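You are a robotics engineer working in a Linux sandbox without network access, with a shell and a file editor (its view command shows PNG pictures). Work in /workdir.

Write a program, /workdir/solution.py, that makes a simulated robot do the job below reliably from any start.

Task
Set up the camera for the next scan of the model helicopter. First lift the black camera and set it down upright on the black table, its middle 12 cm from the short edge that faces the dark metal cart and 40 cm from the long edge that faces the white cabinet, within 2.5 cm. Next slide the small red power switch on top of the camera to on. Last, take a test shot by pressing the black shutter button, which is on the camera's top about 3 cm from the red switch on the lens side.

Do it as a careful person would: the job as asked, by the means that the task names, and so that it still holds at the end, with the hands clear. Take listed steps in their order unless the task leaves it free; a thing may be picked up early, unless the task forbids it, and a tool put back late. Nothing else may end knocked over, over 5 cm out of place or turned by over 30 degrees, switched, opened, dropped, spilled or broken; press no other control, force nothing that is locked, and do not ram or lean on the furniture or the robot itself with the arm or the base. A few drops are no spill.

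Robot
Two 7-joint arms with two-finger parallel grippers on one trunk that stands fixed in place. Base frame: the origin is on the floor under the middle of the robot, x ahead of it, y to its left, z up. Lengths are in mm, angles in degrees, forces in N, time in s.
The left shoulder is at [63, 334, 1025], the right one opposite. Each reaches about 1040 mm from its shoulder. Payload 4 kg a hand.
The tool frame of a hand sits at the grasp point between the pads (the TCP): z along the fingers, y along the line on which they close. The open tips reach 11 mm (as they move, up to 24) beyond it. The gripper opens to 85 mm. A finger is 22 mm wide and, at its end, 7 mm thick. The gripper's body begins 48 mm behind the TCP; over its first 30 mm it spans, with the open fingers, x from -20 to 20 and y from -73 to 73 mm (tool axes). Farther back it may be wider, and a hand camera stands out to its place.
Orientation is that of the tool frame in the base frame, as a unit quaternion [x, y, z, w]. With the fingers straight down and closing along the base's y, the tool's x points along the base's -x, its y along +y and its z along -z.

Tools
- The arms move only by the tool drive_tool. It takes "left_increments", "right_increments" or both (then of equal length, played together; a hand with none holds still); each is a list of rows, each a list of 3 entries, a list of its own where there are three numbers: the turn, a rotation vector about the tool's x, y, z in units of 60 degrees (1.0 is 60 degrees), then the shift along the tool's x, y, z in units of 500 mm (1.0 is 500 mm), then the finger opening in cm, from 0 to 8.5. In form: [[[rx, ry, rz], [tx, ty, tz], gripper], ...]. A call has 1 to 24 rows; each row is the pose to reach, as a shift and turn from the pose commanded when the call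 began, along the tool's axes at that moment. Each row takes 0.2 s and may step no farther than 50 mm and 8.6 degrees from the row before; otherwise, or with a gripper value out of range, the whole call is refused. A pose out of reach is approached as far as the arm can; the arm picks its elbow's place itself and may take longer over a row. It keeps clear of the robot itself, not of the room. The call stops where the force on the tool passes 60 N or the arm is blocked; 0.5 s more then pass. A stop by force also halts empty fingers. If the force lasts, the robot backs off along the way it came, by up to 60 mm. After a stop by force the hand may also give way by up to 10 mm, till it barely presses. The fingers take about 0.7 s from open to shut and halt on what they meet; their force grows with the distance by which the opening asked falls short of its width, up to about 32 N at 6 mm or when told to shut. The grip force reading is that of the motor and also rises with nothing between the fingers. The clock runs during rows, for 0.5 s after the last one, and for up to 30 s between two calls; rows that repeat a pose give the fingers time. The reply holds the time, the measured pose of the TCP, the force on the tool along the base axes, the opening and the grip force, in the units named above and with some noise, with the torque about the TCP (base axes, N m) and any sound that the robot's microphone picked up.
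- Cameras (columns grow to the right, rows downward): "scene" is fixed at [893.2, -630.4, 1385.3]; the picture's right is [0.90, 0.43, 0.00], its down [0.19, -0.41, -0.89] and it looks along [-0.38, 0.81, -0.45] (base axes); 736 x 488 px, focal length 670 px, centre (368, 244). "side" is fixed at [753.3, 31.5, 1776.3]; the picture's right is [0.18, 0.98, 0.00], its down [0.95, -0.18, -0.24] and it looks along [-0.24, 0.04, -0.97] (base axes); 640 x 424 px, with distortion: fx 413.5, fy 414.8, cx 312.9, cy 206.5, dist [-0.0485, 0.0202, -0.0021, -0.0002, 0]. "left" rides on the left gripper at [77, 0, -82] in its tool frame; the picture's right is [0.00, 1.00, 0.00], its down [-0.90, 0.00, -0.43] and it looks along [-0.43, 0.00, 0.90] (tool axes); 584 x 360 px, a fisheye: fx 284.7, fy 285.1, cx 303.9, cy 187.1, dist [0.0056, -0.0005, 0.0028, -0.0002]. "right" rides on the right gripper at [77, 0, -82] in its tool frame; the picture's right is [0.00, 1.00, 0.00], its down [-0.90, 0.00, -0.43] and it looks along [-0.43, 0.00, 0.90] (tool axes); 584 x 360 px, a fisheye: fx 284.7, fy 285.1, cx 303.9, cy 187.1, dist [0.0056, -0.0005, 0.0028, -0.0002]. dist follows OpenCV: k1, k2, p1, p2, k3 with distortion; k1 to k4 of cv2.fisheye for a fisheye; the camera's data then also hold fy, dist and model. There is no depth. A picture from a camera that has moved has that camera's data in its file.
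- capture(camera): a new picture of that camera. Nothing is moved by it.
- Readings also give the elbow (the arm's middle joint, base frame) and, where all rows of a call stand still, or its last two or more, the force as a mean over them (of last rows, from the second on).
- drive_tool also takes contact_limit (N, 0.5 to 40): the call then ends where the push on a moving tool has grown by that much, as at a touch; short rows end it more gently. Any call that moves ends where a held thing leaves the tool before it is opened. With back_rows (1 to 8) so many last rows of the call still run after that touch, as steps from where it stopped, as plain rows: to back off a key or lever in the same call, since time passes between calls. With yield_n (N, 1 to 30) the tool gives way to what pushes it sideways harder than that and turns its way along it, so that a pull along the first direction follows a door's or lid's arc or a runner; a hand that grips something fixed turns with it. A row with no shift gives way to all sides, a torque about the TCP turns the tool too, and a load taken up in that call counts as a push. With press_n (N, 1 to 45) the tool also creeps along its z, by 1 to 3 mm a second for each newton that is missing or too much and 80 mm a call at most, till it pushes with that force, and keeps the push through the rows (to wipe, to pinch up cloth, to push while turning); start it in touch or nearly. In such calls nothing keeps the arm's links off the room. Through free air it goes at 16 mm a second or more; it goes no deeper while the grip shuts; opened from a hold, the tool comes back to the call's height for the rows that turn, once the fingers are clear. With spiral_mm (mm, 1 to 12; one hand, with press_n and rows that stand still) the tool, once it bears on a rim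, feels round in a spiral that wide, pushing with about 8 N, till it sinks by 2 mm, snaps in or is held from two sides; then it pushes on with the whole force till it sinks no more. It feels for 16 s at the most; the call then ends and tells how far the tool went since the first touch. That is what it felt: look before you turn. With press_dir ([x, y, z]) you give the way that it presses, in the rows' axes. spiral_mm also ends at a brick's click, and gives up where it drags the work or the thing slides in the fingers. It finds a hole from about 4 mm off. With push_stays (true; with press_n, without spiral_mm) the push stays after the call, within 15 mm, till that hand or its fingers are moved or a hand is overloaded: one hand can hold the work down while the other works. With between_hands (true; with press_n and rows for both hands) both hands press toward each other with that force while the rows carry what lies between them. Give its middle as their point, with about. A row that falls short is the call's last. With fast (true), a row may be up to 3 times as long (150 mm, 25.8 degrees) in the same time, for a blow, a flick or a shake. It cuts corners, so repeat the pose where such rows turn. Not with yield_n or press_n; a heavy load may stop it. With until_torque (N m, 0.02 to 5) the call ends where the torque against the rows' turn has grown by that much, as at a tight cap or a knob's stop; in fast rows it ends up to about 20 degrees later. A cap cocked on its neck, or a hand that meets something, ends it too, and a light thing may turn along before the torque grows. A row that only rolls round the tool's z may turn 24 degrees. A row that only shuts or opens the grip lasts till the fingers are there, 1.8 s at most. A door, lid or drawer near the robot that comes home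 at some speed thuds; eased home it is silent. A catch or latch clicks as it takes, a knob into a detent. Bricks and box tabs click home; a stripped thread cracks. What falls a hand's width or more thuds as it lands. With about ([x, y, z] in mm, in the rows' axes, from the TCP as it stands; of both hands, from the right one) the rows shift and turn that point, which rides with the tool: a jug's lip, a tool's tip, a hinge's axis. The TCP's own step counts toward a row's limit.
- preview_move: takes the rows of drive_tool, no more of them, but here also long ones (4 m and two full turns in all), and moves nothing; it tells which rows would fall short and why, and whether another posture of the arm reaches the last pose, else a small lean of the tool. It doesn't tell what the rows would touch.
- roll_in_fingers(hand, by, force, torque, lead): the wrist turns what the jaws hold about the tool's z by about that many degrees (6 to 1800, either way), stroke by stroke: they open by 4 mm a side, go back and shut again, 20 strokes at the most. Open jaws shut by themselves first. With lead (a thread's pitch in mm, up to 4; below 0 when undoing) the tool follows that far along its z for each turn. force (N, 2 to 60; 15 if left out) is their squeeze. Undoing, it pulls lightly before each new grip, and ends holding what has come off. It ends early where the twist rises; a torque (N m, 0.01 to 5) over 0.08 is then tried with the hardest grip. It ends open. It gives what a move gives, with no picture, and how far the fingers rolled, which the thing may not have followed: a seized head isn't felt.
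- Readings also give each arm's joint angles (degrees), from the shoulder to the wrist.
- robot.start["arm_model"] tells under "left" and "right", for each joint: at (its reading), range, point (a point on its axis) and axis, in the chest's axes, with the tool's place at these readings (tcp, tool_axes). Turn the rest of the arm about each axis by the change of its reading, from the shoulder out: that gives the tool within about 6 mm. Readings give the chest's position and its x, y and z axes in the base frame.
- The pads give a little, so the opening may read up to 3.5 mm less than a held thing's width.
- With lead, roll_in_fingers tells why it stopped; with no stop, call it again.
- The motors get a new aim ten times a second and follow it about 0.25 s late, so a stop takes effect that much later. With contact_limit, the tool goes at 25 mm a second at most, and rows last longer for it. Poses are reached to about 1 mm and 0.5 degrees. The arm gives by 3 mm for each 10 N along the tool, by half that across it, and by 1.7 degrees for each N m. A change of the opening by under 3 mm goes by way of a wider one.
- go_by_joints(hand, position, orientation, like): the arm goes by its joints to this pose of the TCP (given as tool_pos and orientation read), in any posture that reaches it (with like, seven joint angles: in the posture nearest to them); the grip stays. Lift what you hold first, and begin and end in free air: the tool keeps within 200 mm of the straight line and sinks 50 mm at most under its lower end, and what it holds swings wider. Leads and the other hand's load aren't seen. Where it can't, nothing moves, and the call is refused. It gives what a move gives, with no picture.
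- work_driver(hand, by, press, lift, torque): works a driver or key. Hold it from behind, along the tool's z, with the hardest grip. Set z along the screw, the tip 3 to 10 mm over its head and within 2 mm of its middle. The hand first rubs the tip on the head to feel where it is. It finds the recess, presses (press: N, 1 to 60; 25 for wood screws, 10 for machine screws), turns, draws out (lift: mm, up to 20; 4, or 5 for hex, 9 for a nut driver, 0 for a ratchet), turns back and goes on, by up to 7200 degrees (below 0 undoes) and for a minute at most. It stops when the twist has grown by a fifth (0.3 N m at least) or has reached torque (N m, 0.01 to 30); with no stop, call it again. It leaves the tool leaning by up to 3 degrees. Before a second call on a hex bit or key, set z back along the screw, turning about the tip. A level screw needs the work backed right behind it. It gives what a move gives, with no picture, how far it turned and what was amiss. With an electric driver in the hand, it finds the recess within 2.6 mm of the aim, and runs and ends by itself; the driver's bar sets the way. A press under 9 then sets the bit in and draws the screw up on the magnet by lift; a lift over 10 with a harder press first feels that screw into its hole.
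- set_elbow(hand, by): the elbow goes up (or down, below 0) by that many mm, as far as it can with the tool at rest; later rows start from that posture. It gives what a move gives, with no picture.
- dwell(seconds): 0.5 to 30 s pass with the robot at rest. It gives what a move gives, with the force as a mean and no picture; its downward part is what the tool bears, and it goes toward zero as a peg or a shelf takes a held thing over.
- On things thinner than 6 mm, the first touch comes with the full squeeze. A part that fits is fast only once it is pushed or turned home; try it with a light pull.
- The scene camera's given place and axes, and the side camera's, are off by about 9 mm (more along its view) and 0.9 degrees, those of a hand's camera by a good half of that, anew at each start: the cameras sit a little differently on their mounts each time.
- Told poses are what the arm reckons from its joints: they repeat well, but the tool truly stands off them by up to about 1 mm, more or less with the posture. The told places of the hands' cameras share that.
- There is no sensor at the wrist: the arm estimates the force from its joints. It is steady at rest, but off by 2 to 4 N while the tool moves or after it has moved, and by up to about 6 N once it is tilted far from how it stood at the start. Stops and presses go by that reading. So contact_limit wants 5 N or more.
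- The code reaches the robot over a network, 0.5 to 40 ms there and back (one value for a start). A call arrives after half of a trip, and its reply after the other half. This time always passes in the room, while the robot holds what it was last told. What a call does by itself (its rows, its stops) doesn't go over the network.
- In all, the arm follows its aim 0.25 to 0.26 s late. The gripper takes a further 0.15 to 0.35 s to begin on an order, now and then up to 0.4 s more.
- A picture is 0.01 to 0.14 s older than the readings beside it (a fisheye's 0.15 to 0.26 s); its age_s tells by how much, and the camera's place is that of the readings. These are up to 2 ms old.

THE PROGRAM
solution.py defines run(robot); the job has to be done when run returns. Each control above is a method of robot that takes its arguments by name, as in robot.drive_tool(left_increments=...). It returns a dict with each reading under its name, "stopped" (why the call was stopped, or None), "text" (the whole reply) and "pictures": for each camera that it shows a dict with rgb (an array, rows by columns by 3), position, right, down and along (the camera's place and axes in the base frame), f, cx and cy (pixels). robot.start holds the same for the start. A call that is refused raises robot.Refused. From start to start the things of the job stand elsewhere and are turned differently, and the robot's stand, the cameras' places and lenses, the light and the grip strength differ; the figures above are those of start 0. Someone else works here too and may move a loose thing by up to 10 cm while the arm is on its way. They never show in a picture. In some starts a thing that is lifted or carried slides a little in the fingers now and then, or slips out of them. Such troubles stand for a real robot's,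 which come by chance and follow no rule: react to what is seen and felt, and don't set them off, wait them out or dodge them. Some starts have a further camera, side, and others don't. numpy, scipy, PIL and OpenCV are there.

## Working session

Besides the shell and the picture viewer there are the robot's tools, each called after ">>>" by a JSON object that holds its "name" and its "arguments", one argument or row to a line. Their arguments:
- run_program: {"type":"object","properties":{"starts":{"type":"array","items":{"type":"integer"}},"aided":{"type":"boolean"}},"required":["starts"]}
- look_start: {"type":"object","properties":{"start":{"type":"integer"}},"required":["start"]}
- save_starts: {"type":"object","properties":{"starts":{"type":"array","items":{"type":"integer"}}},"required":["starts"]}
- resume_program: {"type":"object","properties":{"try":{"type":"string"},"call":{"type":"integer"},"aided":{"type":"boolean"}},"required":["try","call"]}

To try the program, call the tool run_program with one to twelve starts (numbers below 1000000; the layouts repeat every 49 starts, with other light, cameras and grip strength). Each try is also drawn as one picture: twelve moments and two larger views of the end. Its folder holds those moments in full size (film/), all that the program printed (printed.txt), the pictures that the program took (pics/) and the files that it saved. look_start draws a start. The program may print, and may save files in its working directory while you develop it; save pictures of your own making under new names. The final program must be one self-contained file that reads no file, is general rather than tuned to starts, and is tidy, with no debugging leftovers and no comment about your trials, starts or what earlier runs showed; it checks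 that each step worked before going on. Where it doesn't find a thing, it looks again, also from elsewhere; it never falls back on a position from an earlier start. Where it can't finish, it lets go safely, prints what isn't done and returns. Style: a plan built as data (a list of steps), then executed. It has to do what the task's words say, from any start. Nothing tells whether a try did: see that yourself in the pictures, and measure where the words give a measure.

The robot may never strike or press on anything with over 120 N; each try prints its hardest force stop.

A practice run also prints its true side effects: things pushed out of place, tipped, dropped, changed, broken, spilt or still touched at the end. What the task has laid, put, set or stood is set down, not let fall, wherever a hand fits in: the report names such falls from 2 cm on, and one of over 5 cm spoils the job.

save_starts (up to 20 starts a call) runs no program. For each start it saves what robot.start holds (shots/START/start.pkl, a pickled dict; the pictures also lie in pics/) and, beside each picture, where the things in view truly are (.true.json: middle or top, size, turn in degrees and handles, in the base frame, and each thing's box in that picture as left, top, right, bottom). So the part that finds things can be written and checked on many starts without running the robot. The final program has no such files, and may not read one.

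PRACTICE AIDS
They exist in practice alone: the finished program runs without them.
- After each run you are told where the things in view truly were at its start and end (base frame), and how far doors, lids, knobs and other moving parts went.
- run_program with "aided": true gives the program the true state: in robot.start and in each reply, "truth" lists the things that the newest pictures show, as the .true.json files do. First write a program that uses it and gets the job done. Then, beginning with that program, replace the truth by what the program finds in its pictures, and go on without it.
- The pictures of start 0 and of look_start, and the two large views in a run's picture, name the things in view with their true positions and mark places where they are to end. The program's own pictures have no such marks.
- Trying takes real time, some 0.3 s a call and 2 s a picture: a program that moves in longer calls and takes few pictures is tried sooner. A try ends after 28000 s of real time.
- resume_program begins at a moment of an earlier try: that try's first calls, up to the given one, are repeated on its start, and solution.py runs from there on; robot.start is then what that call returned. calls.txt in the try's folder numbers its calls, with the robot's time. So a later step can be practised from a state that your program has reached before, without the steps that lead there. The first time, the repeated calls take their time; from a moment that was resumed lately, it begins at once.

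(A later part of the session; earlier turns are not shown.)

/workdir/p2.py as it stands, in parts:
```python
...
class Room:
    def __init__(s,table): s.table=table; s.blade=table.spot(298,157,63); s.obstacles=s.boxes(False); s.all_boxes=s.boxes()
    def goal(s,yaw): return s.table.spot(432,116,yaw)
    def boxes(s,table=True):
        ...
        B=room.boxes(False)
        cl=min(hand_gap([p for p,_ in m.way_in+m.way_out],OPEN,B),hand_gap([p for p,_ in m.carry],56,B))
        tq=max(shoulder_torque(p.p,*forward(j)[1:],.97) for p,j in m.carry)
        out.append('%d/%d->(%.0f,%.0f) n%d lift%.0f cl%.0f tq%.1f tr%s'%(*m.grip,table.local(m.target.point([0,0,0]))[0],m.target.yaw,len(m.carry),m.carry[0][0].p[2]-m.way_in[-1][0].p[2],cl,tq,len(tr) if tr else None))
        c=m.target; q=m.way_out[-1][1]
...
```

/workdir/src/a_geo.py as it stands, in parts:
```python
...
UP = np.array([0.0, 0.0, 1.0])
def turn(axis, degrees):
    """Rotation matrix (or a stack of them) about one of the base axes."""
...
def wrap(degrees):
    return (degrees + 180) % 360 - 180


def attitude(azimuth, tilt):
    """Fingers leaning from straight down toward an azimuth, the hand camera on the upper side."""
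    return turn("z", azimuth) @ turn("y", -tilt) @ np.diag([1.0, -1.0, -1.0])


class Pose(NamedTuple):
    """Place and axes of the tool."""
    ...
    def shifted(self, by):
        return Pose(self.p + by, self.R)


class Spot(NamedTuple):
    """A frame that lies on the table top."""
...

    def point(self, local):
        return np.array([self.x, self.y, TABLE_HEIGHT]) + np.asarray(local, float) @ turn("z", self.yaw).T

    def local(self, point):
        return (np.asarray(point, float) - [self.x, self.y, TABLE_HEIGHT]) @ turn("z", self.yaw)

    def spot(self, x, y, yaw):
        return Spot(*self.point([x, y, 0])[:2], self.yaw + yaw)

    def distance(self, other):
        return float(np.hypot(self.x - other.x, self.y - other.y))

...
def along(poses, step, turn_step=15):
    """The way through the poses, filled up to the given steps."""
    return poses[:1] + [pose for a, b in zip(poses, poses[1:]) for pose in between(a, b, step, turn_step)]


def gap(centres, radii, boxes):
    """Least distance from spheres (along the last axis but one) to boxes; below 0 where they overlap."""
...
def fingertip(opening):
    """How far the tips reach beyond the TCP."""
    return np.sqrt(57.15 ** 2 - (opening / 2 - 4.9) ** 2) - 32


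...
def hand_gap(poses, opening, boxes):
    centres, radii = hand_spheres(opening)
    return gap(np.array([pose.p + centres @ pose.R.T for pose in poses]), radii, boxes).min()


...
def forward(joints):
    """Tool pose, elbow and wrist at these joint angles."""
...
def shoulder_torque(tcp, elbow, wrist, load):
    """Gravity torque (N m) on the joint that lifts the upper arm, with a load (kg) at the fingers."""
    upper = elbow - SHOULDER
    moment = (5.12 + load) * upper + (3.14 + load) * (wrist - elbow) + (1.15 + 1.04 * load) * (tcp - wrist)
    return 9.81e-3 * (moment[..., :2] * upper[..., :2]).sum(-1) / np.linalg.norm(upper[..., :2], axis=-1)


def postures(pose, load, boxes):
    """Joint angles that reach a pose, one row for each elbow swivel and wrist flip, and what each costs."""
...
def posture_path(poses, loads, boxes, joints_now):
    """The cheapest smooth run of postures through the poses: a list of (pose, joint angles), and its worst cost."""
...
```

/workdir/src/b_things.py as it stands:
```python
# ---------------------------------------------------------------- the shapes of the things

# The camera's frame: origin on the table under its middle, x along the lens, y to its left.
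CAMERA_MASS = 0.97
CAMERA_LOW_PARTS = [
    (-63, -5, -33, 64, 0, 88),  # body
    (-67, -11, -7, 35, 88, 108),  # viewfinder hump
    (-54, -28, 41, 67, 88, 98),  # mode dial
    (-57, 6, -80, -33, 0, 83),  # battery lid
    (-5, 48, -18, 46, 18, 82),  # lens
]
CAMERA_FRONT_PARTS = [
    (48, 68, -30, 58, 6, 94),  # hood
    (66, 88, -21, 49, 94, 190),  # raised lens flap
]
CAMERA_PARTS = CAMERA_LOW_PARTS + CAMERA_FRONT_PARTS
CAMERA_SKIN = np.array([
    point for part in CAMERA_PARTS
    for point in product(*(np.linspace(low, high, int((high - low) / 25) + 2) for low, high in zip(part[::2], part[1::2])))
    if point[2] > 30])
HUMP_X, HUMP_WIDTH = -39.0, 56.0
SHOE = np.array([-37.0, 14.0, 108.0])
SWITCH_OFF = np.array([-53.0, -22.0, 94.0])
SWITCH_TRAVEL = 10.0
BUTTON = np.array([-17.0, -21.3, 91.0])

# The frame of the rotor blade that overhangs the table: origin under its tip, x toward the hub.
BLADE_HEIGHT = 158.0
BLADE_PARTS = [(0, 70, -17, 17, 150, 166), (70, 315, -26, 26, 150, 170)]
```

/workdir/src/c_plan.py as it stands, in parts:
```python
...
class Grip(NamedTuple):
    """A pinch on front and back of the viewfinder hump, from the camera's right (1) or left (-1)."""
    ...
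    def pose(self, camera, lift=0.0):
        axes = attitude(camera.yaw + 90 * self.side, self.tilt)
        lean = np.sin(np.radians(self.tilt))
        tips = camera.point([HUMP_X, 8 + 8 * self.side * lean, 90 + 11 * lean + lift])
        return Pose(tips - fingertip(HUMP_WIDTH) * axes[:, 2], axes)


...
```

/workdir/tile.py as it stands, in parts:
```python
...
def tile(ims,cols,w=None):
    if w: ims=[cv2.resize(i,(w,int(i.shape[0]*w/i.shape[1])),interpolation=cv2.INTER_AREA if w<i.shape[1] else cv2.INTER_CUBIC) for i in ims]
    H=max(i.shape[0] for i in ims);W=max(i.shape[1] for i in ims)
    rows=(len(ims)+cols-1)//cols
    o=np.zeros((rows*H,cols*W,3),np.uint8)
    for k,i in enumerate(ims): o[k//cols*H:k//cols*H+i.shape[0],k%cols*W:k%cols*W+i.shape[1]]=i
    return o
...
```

```bash
cd /workdir && cat > p3.py <<'EOF'
import sys; sys.argv=sys.argv[:1]; __name__='x'; exec(open('p2.py').read())
SWIVELS=np.arange(-120,121,5.); SHOULDER_TORQUE=60
for cx,cy,x,y,yaw in ((450,-150,298,111,-138),(450,-150,257,77,-151),(450,-50,219,121,-168),(450,-50,300,100,-155),(450,-50,300,100,25),(450,-100,326,88,168),(350,-100,312,109,-110)):
    room=Room(Spot(cx,cy,0)); c=room.table.spot(x,y,yaw); print(cx,cy,x,y,yaw)
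    for g in GRIPS+[Grip(-1,78)]:
        P=g.pose(c,20); J,C=postures(P,.97,room.all_boxes); ok=np.isfinite(C); sw=np.tile(SWIVELS,2)
        t=np.array([shoulder_torque(P.p,*forward(q)[1:],.97) for q in J]); t[~ok]=99
        print('  ',tuple(g),'D%.0f'%np.hypot(*(P.p-SHOULDER)[:2]),'gap %.0f'%hand_gap([g.pose(c)],OPEN,room.obstacles),'tau %.1f at %d'%(t.min(),sw[t.argmin()]),'pos %.1f'%t[sw>=-40].min(),J[t.argmin()].round())
EOF
python3 p3.py
```

```text
450 -150 298 111 -138
   (1, 0) D787 gap 9 tau 99.0 at -120 pos 99.0 [0. 0. 0. 0. 0. 0. 0.]
   (1, 15) D785 gap 0 tau 99.0 at -120 pos 99.0 [0. 0. 0. 0. 0. 0. 0.]
   (1, 30) D785 gap -11 tau 99.0 at -120 pos 99.0 [0. 0. 0. 0. 0. 0. 0.]
   (1, 45) D784 gap -21 tau 99.0 at -120 pos 99.0 [0. 0. 0. 0. 0. 0. 0.]
   (1, 60) D783 gap -52 tau 99.0 at -120 pos 99.0 [0. 0. 0. 0. 0. 0. 0.]
   (1, 78) D783 gap -53 tau 99.0 at -120 pos 99.0 [0. 0. 0. 0. 0. 0. 0.]
   (-1, 0) D787 gap 9 tau 99.0 at -120 pos 99.0 [0. 0. 0. 0. 0. 0. 0.]
   (-1, 15) D788 gap 27 tau 99.0 at -120 pos 99.0 [0. 0. 0. 0. 0. 0. 0.]
   (-1, 30) D788 gap 42 tau 99.0 at -120 pos 99.0 [0. 0. 0. 0. 0. 0. 0.]
   (-1, 45) D789 gap 50 tau 99.0 at -120 pos 99.0 [0. 0. 0. 0. 0. 0. 0.]
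   (-1, 60) D790 gap 51 tau 99.0 at -120 pos 99.0 [0. 0. 0. 0. 0. 0. 0.]
   (-1, 78) D790 gap 53 tau 99.0 at -120 pos 99.0 [0. 0. 0. 0. 0. 0. 0.]
450 -150 257 77 -151
   (1, 0) D736 gap 26 tau 99.0 at -120 pos 99.0 [0. 0. 0. 0. 0. 0. 0.]
   (1, 15) D735 gap 12 tau 99.0 at -120 pos 99.0 [0. 0. 0. 0. 0. 0. 0.]
   (1, 30) D735 gap -4 tau 99.0 at -120 pos 99.0 [0. 0. 0. 0. 0. 0. 0.]
   (1, 45) D735 gap -20 tau 99.0 at -120 pos 99.0 [0. 0. 0. 0. 0. 0. 0.]
   (1, 60) D735 gap -46 tau 99.0 at -120 pos 99.0 [0. 0. 0. 0. 0. 0. 0.]
   (1, 78) D734 gap -65 tau 99.0 at -120 pos 99.0 [0. 0. 0. 0. 0. 0. 0.]
   (-1, 0) D736 gap 19 tau 99.0 at -120 pos 99.0 [0. 0. 0. 0. 0. 0. 0.]
   (-1, 15) D736 gap 40 tau 99.0 at -120 pos 99.0 [0. 0. 0. 0. 0. 0. 0.]
   (-1, 30) D737 gap 50 tau 99.0 at -120 pos 99.0 [0. 0. 0. 0. 0. 0. 0.]
   (-1, 45) D737 gap 52 tau 99.0 at -120 pos 99.0 [0. 0. 0. 0. 0. 0. 0.]
   (-1, 60) D737 gap 53 tau 99.0 at -120 pos 99.0 [0. 0. 0. 0. 0. 0. 0.]
   (-1, 78) D738 gap 55 tau 99.0 at -120 pos 99.0 [0. 0. 0. 0. 0. 0. 0.]
450 -50 219 121 -168
   (1, 0) D763 gap 1 tau 99.0 at -120 pos 99.0 [0. 0. 0. 0. 0. 0. 0.]
   (1, 15) D764 gap -14 tau 99.0 at -120 pos 99.0 [0. 0. 0. 0. 0. 0. 0.]
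   (1, 30) D765 gap -21 tau 99.0 at -120 pos 99.0 [0. 0. 0. 0. 0. 0. 0.]
   (1, 45) D766 gap -20 tau 99.0 at -120 pos 99.0 [0. 0. 0. 0. 0. 0. 0.]
   (1, 60) D767 gap -76 tau 99.0 at -120 pos 99.0 [0. 0. 0. 0. 0. 0. 0.]
   (1, 78) D767 gap -116 tau 99.0 at -120 pos 99.0 [0. 0. 0. 0. 0. 0. 0.]
   (-1, 0) D763 gap 1 tau 99.0 at -120 pos 99.0 [0. 0. 0. 0. 0. 0. 0.]
   (-1, 15) D762 gap 14 tau 99.0 at -120 pos 99.0 [0. 0. 0. 0. 0. 0. 0.]
   (-1, 30) D761 gap 26 tau 99.0 at -120 pos 99.0 [0. 0. 0. 0. 0. 0. 0.]
   (-1, 45) D760 gap 35 tau 36.2 at 85 pos 36.2 [  5.  83. -86.  21.  40.  83.  76.]
   (-1, 60) D759 gap 39 tau 35.4 at 90 pos 35.4 [ -0.  89. -90.  25.  31.  80.  83.]
   (-1, 78) D759 gap 41 tau 35.4 at 95 pos 35.4 [ -1.  97. -94.  19.  18.  83.  94.]
450 -50 300 100 -155
   (1, 0) D826 gap 22 tau 99.0 at -120 pos 99.0 [0. 0. 0. 0. 0. 0. 0.]
   (1, 15) D826 gap 4 tau 99.0 at -120 pos 99.0 [0. 0. 0. 0. 0. 0. 0.]
   (1, 30) D827 gap -9 tau 99.0 at -120 pos 99.0 [0. 0. 0. 0. 0. 0. 0.]
   (1, 45) D827 gap -26 tau 99.0 at -120 pos 99.0 [0. 0. 0. 0. 0. 0. 0.]
   (1, 60) D827 gap -58 tau 99.0 at -120 pos 99.0 [0. 0. 0. 0. 0. 0. 0.]
   (1, 78) D827 gap -108 tau 99.0 at -120 pos 99.0 [0. 0. 0. 0. 0. 0. 0.]
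   (-1, 0) D826 gap 11 tau 99.0 at -120 pos 99.0 [0. 0. 0. 0. 0. 0. 0.]
   (-1, 15) D826 gap 31 tau 99.0 at -120 pos 99.0 [0. 0. 0. 0. 0. 0. 0.]
   (-1, 30) D826 gap 48 tau 99.0 at -120 pos 99.0 [0. 0. 0. 0. 0. 0. 0.]
   (-1, 45) D826 gap 65 tau 99.0 at -120 pos 99.0 [0. 0. 0. 0. 0. 0. 0.]
   (-1, 60) D826 gap 65 tau 99.0 at -120 pos 99.0 [0. 0. 0. 0. 0. 0. 0.]
   (-1, 78) D826 gap 67 tau 99.0 at -120 pos 99.0 [0. 0. 0. 0. 0. 0. 0.]
450 -50 300 100 25
   (1, 0) D749 gap 20 tau 99.0 at -120 pos 99.0 [0. 0. 0. 0. 0. 0. 0.]
   (1, 15) D749 gap 32 tau 99.0 at -120 pos 99.0 [0. 0. 0. 0. 0. 0. 0.]
   (1, 30) D749 gap 44 tau 99.0 at -120 pos 99.0 [0. 0. 0. 0. 0. 0. 0.]
   (1, 45) D749 gap 51 tau 99.0 at -120 pos 99.0 [0. 0. 0. 0. 0. 0. 0.]
   (1, 60) D749 gap 52 tau 99.0 at -120 pos 99.0 [0. 0. 0. 0. 0. 0. 0.]
   (1, 78) D749 gap 54 tau 99.0 at -120 pos 99.0 [0. 0. 0. 0. 0. 0. 0.]
   (-1, 0) D749 gap 20 tau 99.0 at -120 pos 99.0 [0. 0. 0. 0. 0. 0. 0.]
   (-1, 15) D750 gap 6 tau 99.0 at -120 pos 99.0 [0. 0. 0. 0. 0. 0. 0.]
   (-1, 30) D750 gap -5 tau 99.0 at -120 pos 99.0 [0. 0. 0. 0. 0. 0. 0.]
   (-1, 45) D750 gap -18 tau 99.0 at -120 pos 99.0 [0. 0. 0. 0. 0. 0. 0.]
   (-1, 60) D750 gap -57 tau 99.0 at -120 pos 99.0 [0. 0. 0. 0. 0. 0. 0.]
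   (-1, 78) D750 gap -58 tau 99.0 at -120 pos 99.0 [0. 0. 0. 0. 0. 0. 0.]
450 -100 326 88 168
   (1, 0) D811 gap 51 tau 99.0 at -120 pos 99.0 [0. 0. 0. 0. 0. 0. 0.]
   (1, 15) D813 gap 32 tau 99.0 at -120 pos 99.0 [0. 0. 0. 0. 0. 0. 0.]
   (1, 30) D814 gap 12 tau 99.0 at -120 pos 99.0 [0. 0. 0. 0. 0. 0. 0.]
   (1, 45) D816 gap -5 tau 99.0 at -120 pos 99.0 [0. 0. 0. 0. 0. 0. 0.]
   (1, 60) D817 gap -58 tau 99.0 at -120 pos 99.0 [0. 0. 0. 0. 0. 0. 0.]
   (1, 78) D818 gap -93 tau 99.0 at -120 pos 99.0 [0. 0. 0. 0. 0. 0. 0.]
   (-1, 0) D811 gap 41 tau 99.0 at -120 pos 99.0 [0. 0. 0. 0. 0. 0. 0.]
   (-1, 15) D809 gap 60 tau 99.0 at -120 pos 99.0 [0. 0. 0. 0. 0. 0. 0.]
   (-1, 30) D807 gap 71 tau 99.0 at -120 pos 99.0 [0. 0. 0. 0. 0. 0. 0.]
   (-1, 45) D806 gap 72 tau 36.6 at 85 pos 36.6 [ -6.  83. -86.  28.  45.  70.  61.]
   (-1, 60) D805 gap 73 tau 34.9 at 90 pos 34.9 [-14.  89. -90.  38.  36.  59.  69.]
   (-1, 78) D804 gap 75 tau 34.0 at 95 pos 34.0 [-18.  98. -93.  40.  19.  55.  87.]
350 -100 312 109 -110
   (1, 0) D726 gap -4 tau 99.0 at -120 pos 99.0 [0. 0. 0. 0. 0. 0. 0.]
   (1, 15) D724 gap -18 tau 34.5 at -70 pos 34.7 [ 53.  72.  74.  39. -58.  82. -36.]
   (1, 30) D722 gap -21 tau 31.5 at -75 pos 32.3 [ 66.  74.  81.  57. -55.  66. -34.]
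   (1, 45) D721 gap -15 tau 29.4 at -60 pos 30.4 [ 74.  70.  66.  68. -27.  43. -52.]
   (1, 60) D719 gap -3 tau 29.4 at -40 pos 29.4 [  73.   66.   45.   74.   32.   36. -102.]
   (1, 78) D718 gap 15 tau 29.7 at -35 pos 29.7 [  74.   73.   36.   75.   66.   48. -136.]
   (-1, 0) D726 gap -4 tau 99.0 at -120 pos 99.0 [0. 0. 0. 0. 0. 0. 0.]
   (-1, 15) D728 gap 5 tau 99.0 at -120 pos 99.0 [0. 0. 0. 0. 0. 0. 0.]
   (-1, 30) D730 gap 16 tau 99.0 at -120 pos 99.0 [0. 0. 0. 0. 0. 0. 0.]
   (-1, 45) D731 gap 27 tau 99.0 at -120 pos 99.0 [0. 0. 0. 0. 0. 0. 0.]
   (-1, 60) D733 gap 36 tau 99.0 at -120 pos 99.0 [0. 0. 0. 0. 0. 0. 0.]
   (-1, 78) D734 gap 38 tau 99.0 at -120 pos 99.0 [0. 0. 0. 0. 0. 0. 0.]<string>:143: RuntimeWarning: invalid value encountered in scalar divide
```

```bash
cd /workdir && cat > src/c_plan.py <<'EOF'
# ---------------------------------------------------------------- planning the camera's moves

HOVER = 250.0  # height of the TCP over the table that clears everything in the working area
LANE = 72.0  # distance from the short edge at which the camera passes the blade
GOAL_YAWS = (-20, -27, -34, -41)  # lens directions, from the table's x, that leave the switch facing the arm
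STAGING_YAW = -35
STAGING_XS = (110, 150, 190, 230)
MARGINS = (12, 3)  # the clearance wanted, and the least that will do


class Grip(NamedTuple):
    """A pinch on front and back of the viewfinder hump, from the camera's right (side 1) or left (-1).

    With skew it takes two opposite corners instead, which serves only to turn the camera on the table.
    """
    side: int
    tilt: float
    skew: float = 0.0

    @property
    def width(self):
        return HUMP_SIZE @ np.abs(turn("z", self.skew)[0, :2])

    @property
    def opening(self):
        return min(self.width + 20, 85.0)

    @property
    def load(self):
        return 0.0 if self.skew else CAMERA_MASS

    @property
    def lifts(self):
        return (0,) if self.skew else (35, 18)

    def pose(self, camera, lift=0.0):
        azimuth, lean = camera.yaw + 90 * self.side + self.skew, np.sin(np.radians(self.tilt))
        axes = attitude(azimuth, self.tilt)
        past_middle = 14 if self.skew else 8 * lean - 6 * self.side
        tips = camera.point([*HUMP, DECK + 2 + 11 * lean + lift]) + past_middle * turn("z", azimuth)[:, 0]
        return Pose(tips - fingertip(self.width) * axes[:, 2], axes)


LIFTING_GRIPS = [Grip(side, tilt) for side in (1, -1) for tilt in (0, 15, 30, 45, 60)] + [Grip(1, 78)]
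TURNING_GRIPS = [Grip(side, tilt, skew) for side in (1, -1) for tilt in (45, 62) for skew in (-32, 32)]


class Move(NamedTuple):
    """One pick and set-down. Each leg is a list of (pose, joint angles)."""
    grip: Grip
    target: Spot
    way_in: list
    carry: list
    way_out: list


def strain(pose, load, room):
    """How awkward the easiest posture for a pose is; infinite where there is none."""
    return postures(pose, load, room.all_boxes)[1].min()


def way_out(pose, camera, opening, room):
    """The roomiest reachable way from a pose at the camera up to hovering height: (clearance, poses)."""
    boxes = np.r_[room.obstacles, camera.boxes(CAMERA_FRONT_PARTS)]
    back, rise = -pose.R[:, 2], np.hypot(*pose.R[:2, 2]) * UP
    sidesteps = [np.zeros(3)] + [turn("z", heading) @ [70, 0, 0] for heading in (-90, -135, 180, -45, 0)]
    ways = []
    for first, sidestep in product((60 * back + 25 * rise, 60 * back + 5 * rise, 25 * back + 25 * rise), sidesteps):
        corners = [pose, pose.shifted(first), pose.shifted(first + sidestep)]
        corners.append(corners[-1].shifted((TABLE_HEIGHT + HOVER - corners[-1].p[2]) * UP))
        near, away = (hand_gap(along(part, 15), opening, boxes) for part in (corners[:2], corners[1:]))
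        ways.append((min(near, away, 25) + min(away, 40) / 2 - 0.2 * len(ways), min(near, away), corners))
    for _, clear, corners in sorted(ways, key=lambda way: -way[0]):
        if all(np.isfinite(strain(corner, 0, room)) for corner in corners):
            return clear, along(corners, 75)
    return -np.inf, None


def carry_tracks(start, target, table):
    """Candidate tracks of the carried camera, each a close-set list of spots."""
    def at(x, y, yaw):
        return table.spot(x, y, 0)._replace(yaw=yaw)

    (x0, y0, _), (x1, _, _) = table.local(start.point([0, 0, 0])), table.local(target.point([0, 0, 0]))
    swing = wrap(target.yaw - start.yaw)
    for yaw in [start.yaw + swing] + [start.yaw + swing - np.sign(swing) * 360] * int(abs(swing) > 80):
        end = target._replace(yaw=yaw)
        for vias in ([], [end._replace(yaw=start.yaw)], [start._replace(yaw=yaw)],
                     [at(x0, LANE, start.yaw), at(x1 + (x0 - x1) / 5, LANE, yaw)],
                     [at(x1, y0, start.yaw), end._replace(yaw=start.yaw)]):
            spots = [start]
            for via in vias + [end]:
                count = int(np.ceil(max(spots[-1].distance(via) / 40, abs(via.yaw - spots[-1].yaw) / 15)))
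                spots += [Spot(*values) for values in np.linspace(spots[-1], via, count + 1)[1:]]
            yield spots


def plan_move(camera, choices, room, joints_now, margin):
    """The best workable move among the choices of (grip, target) that keeps the margin, or None."""
    @lru_cache(maxsize=None)
    def access(grip, spot):
        effort = strain(grip.pose(spot, grip.lifts[-1]), grip.load, room)
        if np.isfinite(effort) and hand_gap([grip.pose(spot)], grip.opening, room.obstacles) >= margin:
            return (*way_out(grip.pose(spot), spot, grip.opening, room), effort)
        return -np.inf, None, effort

    standing = gap(camera.point(CAMERA_SKIN), 3, room.obstacles)
    options = []
    for grip, target in choices:
        if access(grip, camera)[0] < margin or access(grip, target)[0] < margin:
            continue
        (clear_in, way_in, effort_in), (clear_out, retreat, effort_out) = access(grip, camera), access(grip, target)
        for spots, lift in product(carry_tracks(camera, target, room.table), grip.lifts):
            carry = [grip.pose(spot, lift) for spot in spots] + [grip.pose(target, grip.lifts[-1])]
            skin = gap(np.array([spot.point(CAMERA_SKIN + lift * UP) for spot in spots]), 3, room.obstacles)
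            clear = min(clear_in, clear_out, hand_gap(carry, grip.width, room.obstacles), *skin[1:])
            if clear >= margin and skin[0] >= min(margin, standing - 10):
                merit = min(clear, 28) + lift / 2 - 3 * (effort_in + effort_out) - 0.4 * len(spots)
                options.append((merit, grip, target, way_in[::-1], carry, retreat))
    best, best_merit = None, -np.inf
    for merit, grip, target, way_in, carry, retreat in sorted(options, key=lambda option: -option[0])[:80]:
        if merit < best_merit + 5:
            break
        loads = [0] * (len(way_in) - 1) + [grip.load] * (len(carry) + 2) + [0] * (len(retreat) - 1)
        legs, worst = posture_path(way_in + carry + retreat, loads, room.all_boxes, joints_now)
        if merit - 6 * worst > best_merit:
            best_merit = merit - 6 * worst
            best = Move(grip, target, legs[:len(way_in)], legs[len(way_in):-len(retreat)], legs[-len(retreat):])
    return best


def plan_next_move(camera, room, joints_now):
    """A move to the goal if there is one, else one after which the camera can be gripped better."""
    to_goal = list(product([Grip(1, 60), Grip(1, 78)], [room.goal(yaw) for yaw in GOAL_YAWS]))
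    places = [room.table.spot(x, LANE, STAGING_YAW) for x in STAGING_XS]

    def stages(margin):
        yield to_goal
        yield product(LIFTING_GRIPS, [spot for spot in places if plan_move(spot, to_goal, room, joints_now, margin)])
        nearer = [spot for spot in places if spot.x < camera.x - 50 or spot.y < camera.y - 50]
        yield product(LIFTING_GRIPS, [spot._replace(yaw=camera.yaw + swing) for spot in nearer for swing in (0, -45, 45)])
        x, y, _ = room.table.local(camera.point([0, 0, 0]))
        turned = [room.table.spot(x - pull, (y + LANE) / 2, 0)._replace(yaw=camera.yaw + swing)
                  for pull in (20, 70) for swing in (-60, -30, 30, 60) if x - pull > LANE]
        yield product(TURNING_GRIPS, [spot for spot in turned if any(
            strain(grip.pose(spot, 20), grip.load, room) < 3 for grip in LIFTING_GRIPS)])

    for margin in MARGINS:
        for choices in stages(margin):
            move = plan_move(camera, choices, room, joints_now, margin)
            if move:
                return move
    return None
EOF
python3 - <<'EOF'
s=open('/workdir/src/b_things.py').read()
s=s.replace('HUMP_X, HUMP_WIDTH = -39.0, 56.0','DECK = 88.0\nHUMP, HUMP_SIZE = (-39.0, 14.0), np.array([56.0, 42.0])')
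open('/workdir/src/b_things.py','w').write(s)
s=open('/workdir/p2.py').read()
s=s.replace('OPEN','m.grip.opening').replace("'%d/%d->","'%d/%d/%d->")
open('/workdir/p2.py','w').write(s)
EOF
(python3 p2.py 90 1 0 > v/r1.txt & python3 p2.py 70 2 1 > v/r2.txt; wait); grep -c . v/r1.txt v/r2.txt; grep -h 'FAIL\|trNone\|32->' v/r1.txt v/r2.txt | sed 's/np.int64//g;s/np.float64//g'
```

```text
v/r1.txt:90
v/r2.txt:70
7 ((450), (-150)) [298. 111.] -138 NONE 4.2s FAIL
13 ((450), (-150)) [257.  77.] -151 -1/45/-32->(237,-181) n5 lift0 cl64 tq35.9 tr4 | -1/15/0->(110,-35) n16 lift35 cl47 tq34.5 tr5 | 1/78/0->(432,-34) n14 lift35 cl15 tq32.8 tr4 8.5s 
28 ((450), (-150)) [247. 130.] -134 1/45/32->(177,-104) n4 lift0 cl6 tq33.4 tr4 | 1/78/0->(432,-34) n11 lift18 cl21 tq33.7 tr6 5.3s 
59 ((450), (-50)) [219. 121.] -168 -1/45/-32->(199,-198) n4 lift0 cl50 tq34.4 tr3 | -1/60/0->(110,-198) n5 lift35 cl84 tq31.6 tr1 | 1/0/0->(110,-35) n13 lift35 cl97 tq32.5 tr8 | 1/78/0->(432,-34) n11 lift35 cl17 tq34.1 tr4 9.3s 
65 ((400), (-100)) [274. 101.] -150 -1/45/-32->(254,-180) n4 lift0 cl51 tq35.4 tr3 | -1/60/0->(190,-180) n4 lift35 cl62 tq31.8 tr2 | 1/0/0->(150,-35) n12 lift35 cl41 tq32.0 tr6 | 1/60/0->(432,-20) n10 lift18 cl29 tq33.1 tr3 9.0s 
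66 ((450), (-50)) [212.  69.] -139 1/45/32->(142,-109) n4 lift0 cl29 tq33.9 tr2 | 1/78/0->(432,-34) n16 lift18 cl15 tq34.1 tr4 4.8s 
13 ((450), (-50)) [327.  52.] -149 NONE 3.0s FAIL
15 ((450), (-100)) [326.  88.] 168 -1/45/-32->(256,138) n4 lift0 cl49 tq35.4 tr3 | -1/60/0->(190,138) n4 lift35 cl86 tq30.2 tr2 | 1/0/0->(110,-35) n14 lift35 cl106 tq33.1 tr6 | 1/78/0->(432,-34) n14 lift35 cl15 tq32.9 tr4 11.7s 
19 ((350), (-100)) [312. 109.] -110 NONE 2.5s FAIL
36 ((450), (-100)) [296.  83.] -133 NONE 3.5s FAIL
51 ((450), (-150)) [268.  90.] -137 NONE 4.8s FAIL
```

```bash
cd /workdir && sed -i 's/for tilt in (45, 62) for skew in (-32, 32)\]/for tilt in (45, 62) for skew in (-48, -30, 30, 48)]/' src/c_plan.py && (python3 p2.py 90 1 0 > v/r1.txt & python3 p2.py 70 2 1 > v/r2.txt; wait); grep -c . v/r1.txt v/r2.txt; grep -h 'FAIL\|trNone\|[38]0->\|48->' v/r1.txt v/r2.txt | sed 's/np.int64//g;s/np.float64//g'; cat v/r1.txt v/r2.txt | awk -F'|' '{print NF}' | sort | uniq -c
```

```text
v/r1.txt:90
v/r2.txt:70
7 ((450), (-150)) [298. 111.] -138 NONE 3.9s FAIL
13 ((450), (-150)) [257.  77.] -151 -1/45/-30->(237,-181) n5 lift0 cl63 tq36.1 tr4 | -1/15/0->(110,-35) n16 lift35 cl47 tq34.5 tr5 | 1/78/0->(432,-34) n14 lift35 cl15 tq32.8 tr4 7.7s 
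28 ((450), (-150)) [247. 130.] -134 1/45/30->(177,-104) n4 lift0 cl7 tq33.6 tr4 | 1/78/0->(432,-34) n11 lift18 cl21 tq33.7 tr6 5.6s 
59 ((450), (-50)) [219. 121.] -168 -1/45/-30->(199,-198) n4 lift0 cl50 tq34.6 tr3 | -1/60/0->(110,-198) n5 lift35 cl84 tq31.6 tr1 | 1/0/0->(110,-35) n13 lift35 cl97 tq32.5 tr8 | 1/78/0->(432,-34) n11 lift35 cl17 tq34.1 tr4 10.9s 
65 ((400), (-100)) [274. 101.] -150 -1/45/-30->(254,-180) n5 lift0 cl52 tq35.6 tr3 | -1/60/0->(190,-180) n4 lift35 cl62 tq31.8 tr2 | 1/0/0->(150,-35) n12 lift35 cl41 tq32.0 tr6 | 1/60/0->(432,-20) n10 lift18 cl29 tq33.1 tr3 10.2s 
66 ((450), (-50)) [212.  69.] -139 1/45/30->(142,-109) n4 lift0 cl27 tq34.1 tr2 | 1/78/0->(432,-34) n16 lift18 cl15 tq34.1 tr4 5.5s 
13 ((450), (-50)) [327.  52.] -149 NONE 3.5s FAIL
15 ((450), (-100)) [326.  88.] 168 -1/45/-30->(256,138) n4 lift0 cl51 tq35.6 tr3 | -1/60/0->(190,138) n4 lift35 cl86 tq30.2 tr2 | 1/0/0->(110,-35) n14 lift35 cl106 tq33.1 tr6 | 1/78/0->(432,-34) n14 lift35 cl15 tq32.9 tr4 13.8s 
19 ((350), (-100)) [312. 109.] -110 NONE 3.5s FAIL
36 ((450), (-100)) [296.  83.] -133 NONE 2.9s FAIL
51 ((450), (-150)) [268.  90.] -137 NONE 5.0s FAIL
     74 1
     72 2
     10 3
      4 4
```

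```bash
cd /workdir && cat > p3.py <<'EOF'
import sys; sys.argv=sys.argv[:1]; __name__='x'; exec(open('p2.py').read())
for cx,cy,x,y,yaw in ((450,-150,298,111,-138),(450,-50,327,52,-149),(350,-100,312,109,-110),(450,-100,296,83,-133),(450,-150,268,90,-137)):
    room=Room(Spot(cx,cy,0)); c=room.table.spot(x,y,yaw); print(cx,cy,x,y,yaw, gap(c.point(CAMERA_SKIN),3,room.obstacles))
    for g in TURNING_GRIPS+[Grip(1,78,30),Grip(1,78,48),Grip(-1,78,-48),Grip(-1,62,-60),Grip(1,62,60)]:
        P=g.pose(c); st=strain(P,0,room)
        if np.isfinite(st): print('  ',tuple(g),'gap %.0f'%hand_gap([P],g.opening,room.obstacles),'front %.0f'%hand_gap([P],g.opening,c.boxes(CAMERA_FRONT_PARTS)),'strain %.1f'%st,'way %.0f'%way_out(P,c,g.opening,room)[0])
EOF
python3 p3.py
```

```text
450 -150 298 111 -138 41.08993728755518
   (1, 45, 30) gap -20 front 11 strain 0.1 way -20
   (1, 45, 48) gap -15 front 4 strain 0.0 way -16
   (1, 62, 30) gap -10 front 3 strain 0.1 way -10
   (1, 62, 48) gap -2 front -6 strain 0.0 way -22
   (-1, 45, -48) gap 34 front 4 strain 0.2 way -3
   (-1, 62, -48) gap 39 front -6 strain 0.1 way -22
   (1, 78, 30) gap 6 front 3 strain 0.1 way -1
   (1, 78, 48) gap 14 front -13 strain 0.0 way -22
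   (-1, 78, -48) gap 41 front -13 strain 0.1 way -22
   (-1, 62, -60) gap 34 front -17 strain 0.0 way -22
   (1, 62, 60) gap 3 front -17 strain 0.0 way -22
450 -50 327 52 -149 64.85780193442746
   (1, 45, 30) gap 15 front 11 strain 0.6 way -6
   (1, 45, 48) gap 9 front 4 strain 0.1 way 0
   (1, 62, 30) gap -2 front 3 strain 0.2 way -10
   (1, 62, 48) gap 7 front -6 strain 0.0 way -22
   (-1, 45, -48) gap 72 front 4 strain 0.2 way 0
   (-1, 62, -48) gap 74 front -6 strain 0.1 way -22
   (1, 78, 30) gap 11 front 3 strain 0.2 way -1
   (1, 78, 48) gap 22 front -13 strain 0.0 way -22
   (-1, 78, -48) gap 77 front -13 strain 0.1 way -22
   (-1, 62, -60) gap 68 front -17 strain 0.0 way -22
   (1, 62, 60) gap 20 front -17 strain 0.0 way -22
350 -100 312 109 -110 39.05512503237421
   (1, 45, 30) gap -14 front 11 strain 0.0 way -15
   (1, 45, 48) gap -12 front 4 strain 0.1 way -14
   (1, 62, 30) gap -1 front 3 strain 0.0 way -8
   (1, 62, 48) gap 3 front -6 strain 0.0 way -22
   (1, 78, 30) gap 14 front 3 strain 0.0 way -1
   (1, 78, 48) gap 20 front -13 strain 0.0 way -22
   (-1, 62, -60) gap 38 front -17 strain 0.0 way -22
   (1, 62, 60) gap 11 front -17 strain 0.0 way -22
450 -100 296 83 -133 46.69180486006168
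   (1, 45, 30) gap -20 front 11 strain 0.0 way -20
   (1, 45, 48) gap -11 front 4 strain 0.0 way -14
   (1, 62, 30) gap -6 front 3 strain 0.0 way -7
   (1, 62, 48) gap 4 front -6 strain 0.0 way -22
   (-1, 62, -48) gap 56 front -6 strain 0.4 way -22
   (1, 78, 30) gap 17 front 3 strain 0.0 way -1
   (1, 78, 48) gap 22 front -13 strain 0.0 way -22
   (-1, 78, -48) gap 59 front -13 strain 0.6 way -22
   (-1, 62, -60) gap 49 front -17 strain 0.0 way -22
   (1, 62, 60) gap 13 front -17 strain 0.0 way -22
450 -150 268 90 -137 39.85519379811402
   (1, 45, 30) gap -14 front 11 strain 0.0 way -14
   (1, 45, 48) gap -3 front 4 strain 0.0 way -3
   (1, 62, 30) gap 6 front 3 strain 0.0 way -2
   (1, 62, 48) gap 13 front -6 strain 0.0 way -22
   (-1, 45, -48) gap 57 front 4 strain 0.0 way 0
   (-1, 62, -48) gap 60 front -6 strain 0.0 way -22
   (1, 78, 30) gap 21 front 3 strain 0.0 way -1
   (1, 78, 48) gap 27 front -13 strain 0.0 way -22
   (-1, 78, -48) gap 63 front -13 strain 0.0 way -22
   (-1, 62, -60) gap 53 front -17 strain 0.0 way -22
   (1, 62, 60) gap 21 front -17 strain 0.0 way -22
```

```bash
cd /workdir && cat > src/c_plan.py <<'EOF'
# ---------------------------------------------------------------- planning the camera's moves

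HOVER = 250.0  # height of the TCP over the table that clears everything in the working area
LANE = 72.0  # distance from the short edge at which the camera passes the blade
GOAL_YAWS = (-20, -27, -34, -41)  # lens directions, from the table's x, that leave the switch facing the arm
STAGING_YAW = -35
STAGING_XS = (110, 150, 190, 230)
MARGINS = (12, 3)  # the clearance wanted, and the least that will do


def filled(spots):
    """A close-set track through the spots."""
    track = spots[:1]
    for a, b in zip(spots, spots[1:]):
        count = int(np.ceil(max(a.distance(b) / 40, abs(b.yaw - a.yaw) / 15)))
        track += [Spot(*values) for values in np.linspace(a, b, count + 1)[1:]]
    return track


class Grip(NamedTuple):
    """A pinch on front and back of the viewfinder hump, from the camera's right (side 1) or left (-1)."""
    side: int
    tilt: float

    opening, width, load, lifts = HUMP_WIDTH + 20, HUMP_WIDTH, CAMERA_MASS, (35, 18)

    def pose(self, camera, lift=0.0):
        axes, lean = attitude(camera.yaw + 90 * self.side, self.tilt), np.sin(np.radians(self.tilt))
        tips = camera.point([HUMP_X, 8 + 8 * self.side * lean, DECK + 2 + 11 * lean + lift])
        return Pose(tips - fingertip(self.width) * axes[:, 2], axes)

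    def tracks(self, start, target, table):
        def at(x, y, yaw):
            return table.spot(x, y, 0)._replace(yaw=yaw)

        (x0, y0, _), (x1, _, _) = table.local(start.origin), table.local(target.origin)
        swing = wrap(target.yaw - start.yaw)
        for yaw in [start.yaw + swing] + [start.yaw + swing - np.sign(swing) * 360] * int(abs(swing) > 80):
            end = target._replace(yaw=yaw)
            for vias in ([], [end._replace(yaw=start.yaw)], [start._replace(yaw=yaw)],
                         [at(x0, LANE, start.yaw), at(x1 + (x0 - x1) / 5, LANE, yaw)],
                         [at(x1, y0, start.yaw), end._replace(yaw=start.yaw)]):
                yield filled([start, *vias, end])


class Nudge(NamedTuple):
    """A push with shut fingers that turns the camera on the table, for where no grip can be reached."""
    tips: tuple  # where the fingertips start, a little clear of the camera, in its frame
    azimuth: float
    pivot: tuple  # what the camera turns about under this push
    sense: int

    opening, width, load, lifts = 0.0, 0.0, 0.0, (0,)

    def pose(self, camera, lift=0.0):
        axes = attitude(camera.yaw + self.azimuth, 50)
        return Pose(camera.point([*self.tips, 48 + lift]) - fingertip(0) * axes[:, 2], axes)

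    def turned(self, camera, degrees):
        return camera.spot(*self.pivot, self.sense * degrees).spot(-self.pivot[0], -self.pivot[1], 0)

    def tracks(self, start, target, table):
        yield [self.turned(start, angle) for angle in np.arange(0, abs(target.yaw - start.yaw) + 11, 10)]


GRIPS = [Grip(side, tilt) for side in (1, -1) for tilt in (0, 15, 30, 45, 60)] + [Grip(1, 78)]
NUDGES = [
    *(Nudge((55, -52), azimuth, (-47, 5), 1) for azimuth in (140, 115)),  # the hood, from its right
    *(Nudge((55, 80), azimuth, (-47, 5), -1) for azimuth in (-140, -115)),  # the hood, from its left
    *(Nudge((-85, 50), azimuth, (-10, -50), -1) for azimuth in (-15, 15)),  # the left end of the back
]


class Move(NamedTuple):
    """One handling of the camera. Each leg is a list of (pose, joint angles)."""
    grip: Grip
    target: Spot
    way_in: list
    carry: list
    way_out: list


def strain(pose, load, room):
    """How awkward the easiest posture for a pose is; infinite where there is none."""
    return postures(pose, load, room.all_boxes)[1].min()


def way_out(pose, camera, opening, room):
    """The roomiest reachable way from a pose at the camera up to hovering height: (clearance, poses)."""
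    boxes = np.r_[room.obstacles, camera.boxes(CAMERA_FRONT_PARTS)]
    back, rise = -pose.R[:, 2], np.hypot(*pose.R[:2, 2]) * UP
    sidesteps = [np.zeros(3)] + [turn("z", heading) @ [70, 0, 0] for heading in (-90, -135, 180, -45, 0)]
    ways = []
    for first, sidestep in product((60 * back + 25 * rise, 60 * back + 5 * rise, 25 * back + 25 * rise), sidesteps):
        corners = [pose, pose.shifted(first), pose.shifted(first + sidestep)]
        corners.append(corners[-1].shifted((TABLE_HEIGHT + HOVER - corners[-1].p[2]) * UP))
        near, away = (hand_gap(along(part, 15), opening, boxes) for part in (corners[:2], corners[1:]))
        ways.append((min(near, away, 25) + min(away, 40) / 2 - 0.2 * len(ways), min(near, away), corners))
    for _, clear, corners in sorted(ways, key=lambda way: -way[0]):
        if all(np.isfinite(strain(corner, 0, room)) for corner in corners):
            return clear, along(corners, 75)
    return -np.inf, None


@lru_cache(maxsize=None)
def access(grip, camera, room):
    """How the hand gets at the camera for a grip: (clearance, way out from there, strain)."""
    effort = strain(grip.pose(camera, grip.lifts[-1]), grip.load, room)
    if np.isfinite(effort) and hand_gap([grip.pose(camera)], grip.opening, room.obstacles) >= MARGINS[-1]:
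        return (*way_out(grip.pose(camera), camera, grip.opening, room), effort)
    return -np.inf, None, effort


def plan_move(camera, choices, room, joints_now, margin):
    """The best workable move among the choices of (grip, target) that keeps the margin, or None."""
    standing = gap(camera.point(CAMERA_SKIN), 3, room.obstacles)
    options = []
    for grip, target in choices:
        if access(grip, camera, room)[0] < margin or access(grip, target, room)[0] < margin:
            continue
        clear_in, way_in, effort_in = access(grip, camera, room)
        clear_out, retreat, effort_out = access(grip, target, room)
        for spots, lift in product(grip.tracks(camera, target, room.table), grip.lifts):
            carry = [grip.pose(spot, lift) for spot in spots] + [grip.pose(target, grip.lifts[-1])]
            skin = gap(np.array([spot.point(CAMERA_SKIN + lift * UP) for spot in spots]), 3, room.obstacles)
            clear = min(clear_in, clear_out, hand_gap(carry, grip.width, room.obstacles), *skin[1:])
            if clear >= margin and skin[0] >= min(margin, standing - 10):
                merit = min(clear, 28) + lift / 2 - 3 * (effort_in + effort_out) - 0.4 * len(spots)
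                options.append((merit, grip, target, way_in[::-1], carry, retreat))
    best, best_merit = None, -np.inf
    for merit, grip, target, way_in, carry, retreat in sorted(options, key=lambda option: -option[0])[:80]:
        if merit < best_merit + 5:
            break
        loads = [0] * (len(way_in) - 1) + [grip.load] * (len(carry) + 2) + [0] * (len(retreat) - 1)
        legs, worst = posture_path(way_in + carry + retreat, loads, room.all_boxes, joints_now)
        if merit - 6 * worst > best_merit:
            best_merit = merit - 6 * worst
            best = Move(grip, target, legs[:len(way_in)], legs[len(way_in):-len(retreat)], legs[-len(retreat):])
    return best


def plan_next_move(camera, room, joints_now):
    """A move to the goal if there is one, else one after which the camera can be gripped better."""
    to_goal = list(product([Grip(1, 60), Grip(1, 78)], [room.goal(yaw) for yaw in GOAL_YAWS]))
    places = [room.table.spot(x, LANE, STAGING_YAW) for x in STAGING_XS]

    def stages():
        for margin in MARGINS:
            yield margin, to_goal
            yield margin, product(GRIPS, [spot for spot in places if plan_move(spot, to_goal, room, joints_now, margin)])
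            yield margin, product(GRIPS, [spot._replace(yaw=camera.yaw + swing) for spot in places
                                          for swing in (0, -45, 45) if spot.x < camera.x - 50 or spot.y < camera.y - 50])
        nudged = [(nudge, nudge.turned(camera, angle)) for nudge in NUDGES for angle in (40, 60, 80)]
        for margin in MARGINS:
            yield MARGINS[-1], [(nudge, spot) for nudge, spot in nudged if room.stands_on_table(spot) and any(
                access(grip, spot, room)[0] >= margin and access(grip, spot, room)[2] < 3 for grip in GRIPS)]

    for margin, choices in stages():
        move = plan_move(camera, choices, room, joints_now, margin)
        if move:
            return move
    return None
EOF
python3 - <<'EOF'
s=open('/workdir/src/b_things.py').read()
s=s.replace('HUMP, HUMP_SIZE = (-39.0, 14.0), np.array([56.0, 42.0])','HUMP_X, HUMP_WIDTH = -39.0, 56.0')
open('/workdir/src/b_things.py','w').write(s)
s=open('/workdir/src/a_geo.py').read()
s=s.replace('''    def point(self, local):
        return np.array([self.x, self.y, TABLE_HEIGHT]) + np''','''    @property
    def origin(self):
        return np.array([self.x, self.y, TABLE_HEIGHT])

    def point(self, local):
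        return self.origin + np''').replace('- [self.x, self.y, TABLE_HEIGHT]) @','- self.origin) @')
open('/workdir/src/a_geo.py','w').write(s)
s=open('/workdir/p2.py').read()
s=s.replace("'%d/%d/%d->","'%s->").replace("%(*m.grip,","%(str(tuple(m.grip)) if isinstance(m.grip,Grip) else 'NUDGE%d'%m.grip.azimuth,").replace("hand_gap([p for p,_ in m.carry],56,B)","hand_gap([p for p,_ in m.carry],m.grip.width,B)").replace(",.97) for",",m.grip.load) for")
s=s.replace("    def goal(","    def stands_on_table(s,spot): return s.table.local(spot.origin)[:2].min()>45\n    def goal(")
open('/workdir/p2.py','w').write(s)
EOF
cat > p3.py <<'EOF'
import sys; sys.argv=sys.argv[:1]; __name__='x'; exec(open('p2.py').read())
c=Spot(0,0,0)
for n in NUDGES:
    print(n,[[round(hand_gap([n.pose(n.turned(c,a))],0,c.boxes([b]))) for b in CAMERA_PARTS] for a in (0,8)])
EOF
python3 p3.py
(python3 p2.py 90 1 0 > v/r1.txt & python3 p2.py 70 2 1 > v/r2.txt; wait); grep -c . v/r1.txt v/r2.txt; grep -h 'FAIL\|trNone\|NUDGE' v/r1.txt v/r2.txt | sed 's/np.int64//g;s/np.float64//g'; cat v/r1.txt v/r2.txt | awk -F'|' '{print NF}' | sort | uniq -c
```

```text
Nudge(tips=(55, -52), azimuth=140, pivot=(-47, 5), sense=1) [[55, 80, 122, 40, 26, 12, 28], [59, 79, 117, 47, 16, -3, 10]]
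Nudge(tips=(55, -52), azimuth=115, pivot=(-47, 5), sense=1) [[53, 78, 121, 37, 28, 14, 39], [57, 77, 116, 46, 18, -1, 21]]
Nudge(tips=(55, 80), azimuth=-140, pivot=(-47, 5), sense=-1) [[54, 80, 82, 115, 26, 12, 28], [61, 81, 89, 106, 18, -3, 10]]
Nudge(tips=(55, 80), azimuth=-115, pivot=(-47, 5), sense=-1) [[52, 78, 80, 117, 28, 14, 39], [59, 79, 88, 108, 19, -2, 21]]
Nudge(tips=(-85, 50), azimuth=-15, pivot=(-10, -50), sense=-1) [[15, 33, 38, 77, 73, 126, 149], [-1, 31, 27, 83, 60, 111, 135]]
Nudge(tips=(-85, 50), azimuth=15, pivot=(-10, -50), sense=-1) [[15, 30, 38, 67, 73, 126, 148], [1, 24, 29, 69, 59, 112, 135]]
v/r1.txt:90
v/r2.txt:70
7 ((450), (-150)) [298. 111.] -138 NUDGE115->(324,-98) n7 lift0 cl78 tq24.6 tr2 | NUDGE115->(356,-58) n7 lift0 cl115 tq28.8 tr2 | (1, 78)->(432,-41) n6 lift18 cl10 tq32.9 tr3 9.2s 
13 ((450), (-150)) [257.  77.] -151 NUDGE115->(279,-111) n7 lift0 cl105 tq24.7 tr3 | (1, 78)->(432,-34) n13 lift18 cl14 tq33.4 tr4 4.2s 
28 ((450), (-150)) [247. 130.] -134 NUDGE115->(275,-94) n7 lift0 cl92 tq23.1 tr2 | (1, 78)->(432,-41) n10 lift18 cl13 tq33.6 tr4 4.0s 
59 ((450), (-50)) [219. 121.] -168 NUDGE-115->(227,-208) n7 lift0 cl139 tq23.8 tr3 | (-1, 45)->(150,-208) n5 lift35 cl34 tq30.8 tr2 | (1, 0)->(110,-35) n15 lift35 cl119 tq32.9 tr4 | (1, 78)->(432,-34) n11 lift35 cl17 tq34.1 tr5 8.2s 
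65 ((400), (-100)) [274. 101.] -150 NUDGE-115->(272,-190) n7 lift0 cl131 tq26.7 tr4 | (-1, 60)->(230,-190) n4 lift35 cl28 tq31.6 tr2 | (1, 0)->(150,-35) n13 lift35 cl28 tq33.7 tr6 | (1, 60)->(432,-20) n10 lift18 cl29 tq33.1 tr3 4.7s 
66 ((450), (-50)) [212.  69.] -139 NUDGE115->(239,-99) n7 lift0 cl142 tq24.2 tr3 | (1, 78)->(432,-34) n13 lift18 cl19 tq34.1 tr4 3.3s 
13 ((450), (-50)) [327.  52.] -149 NONE 3.0s FAIL
15 ((450), (-100)) [326.  88.] 168 NONE 2.2s FAIL
19 ((350), (-100)) [312. 109.] -110 NUDGE115->(344,-70) n7 lift0 cl96 tq23.2 tr3 | (1, 78)->(432,-27) n5 lift18 cl4 tq32.6 tr3 3.7s 
36 ((450), (-100)) [296.  83.] -133 NUDGE115->(324,-93) n7 lift0 cl98 tq24.3 tr2 | (1, 78)->(432,-41) n9 lift18 cl4 tq33.4 tr4 4.4s 
51 ((450), (-150)) [268.  90.] -137 NUDGE115->(295,-97) n7 lift0 cl114 tq23.0 tr2 | (1, 78)->(432,-41) n10 lift18 cl10 tq33.3 tr4 5.3s 
     71 1
     76 2
     10 3
      3 4
```

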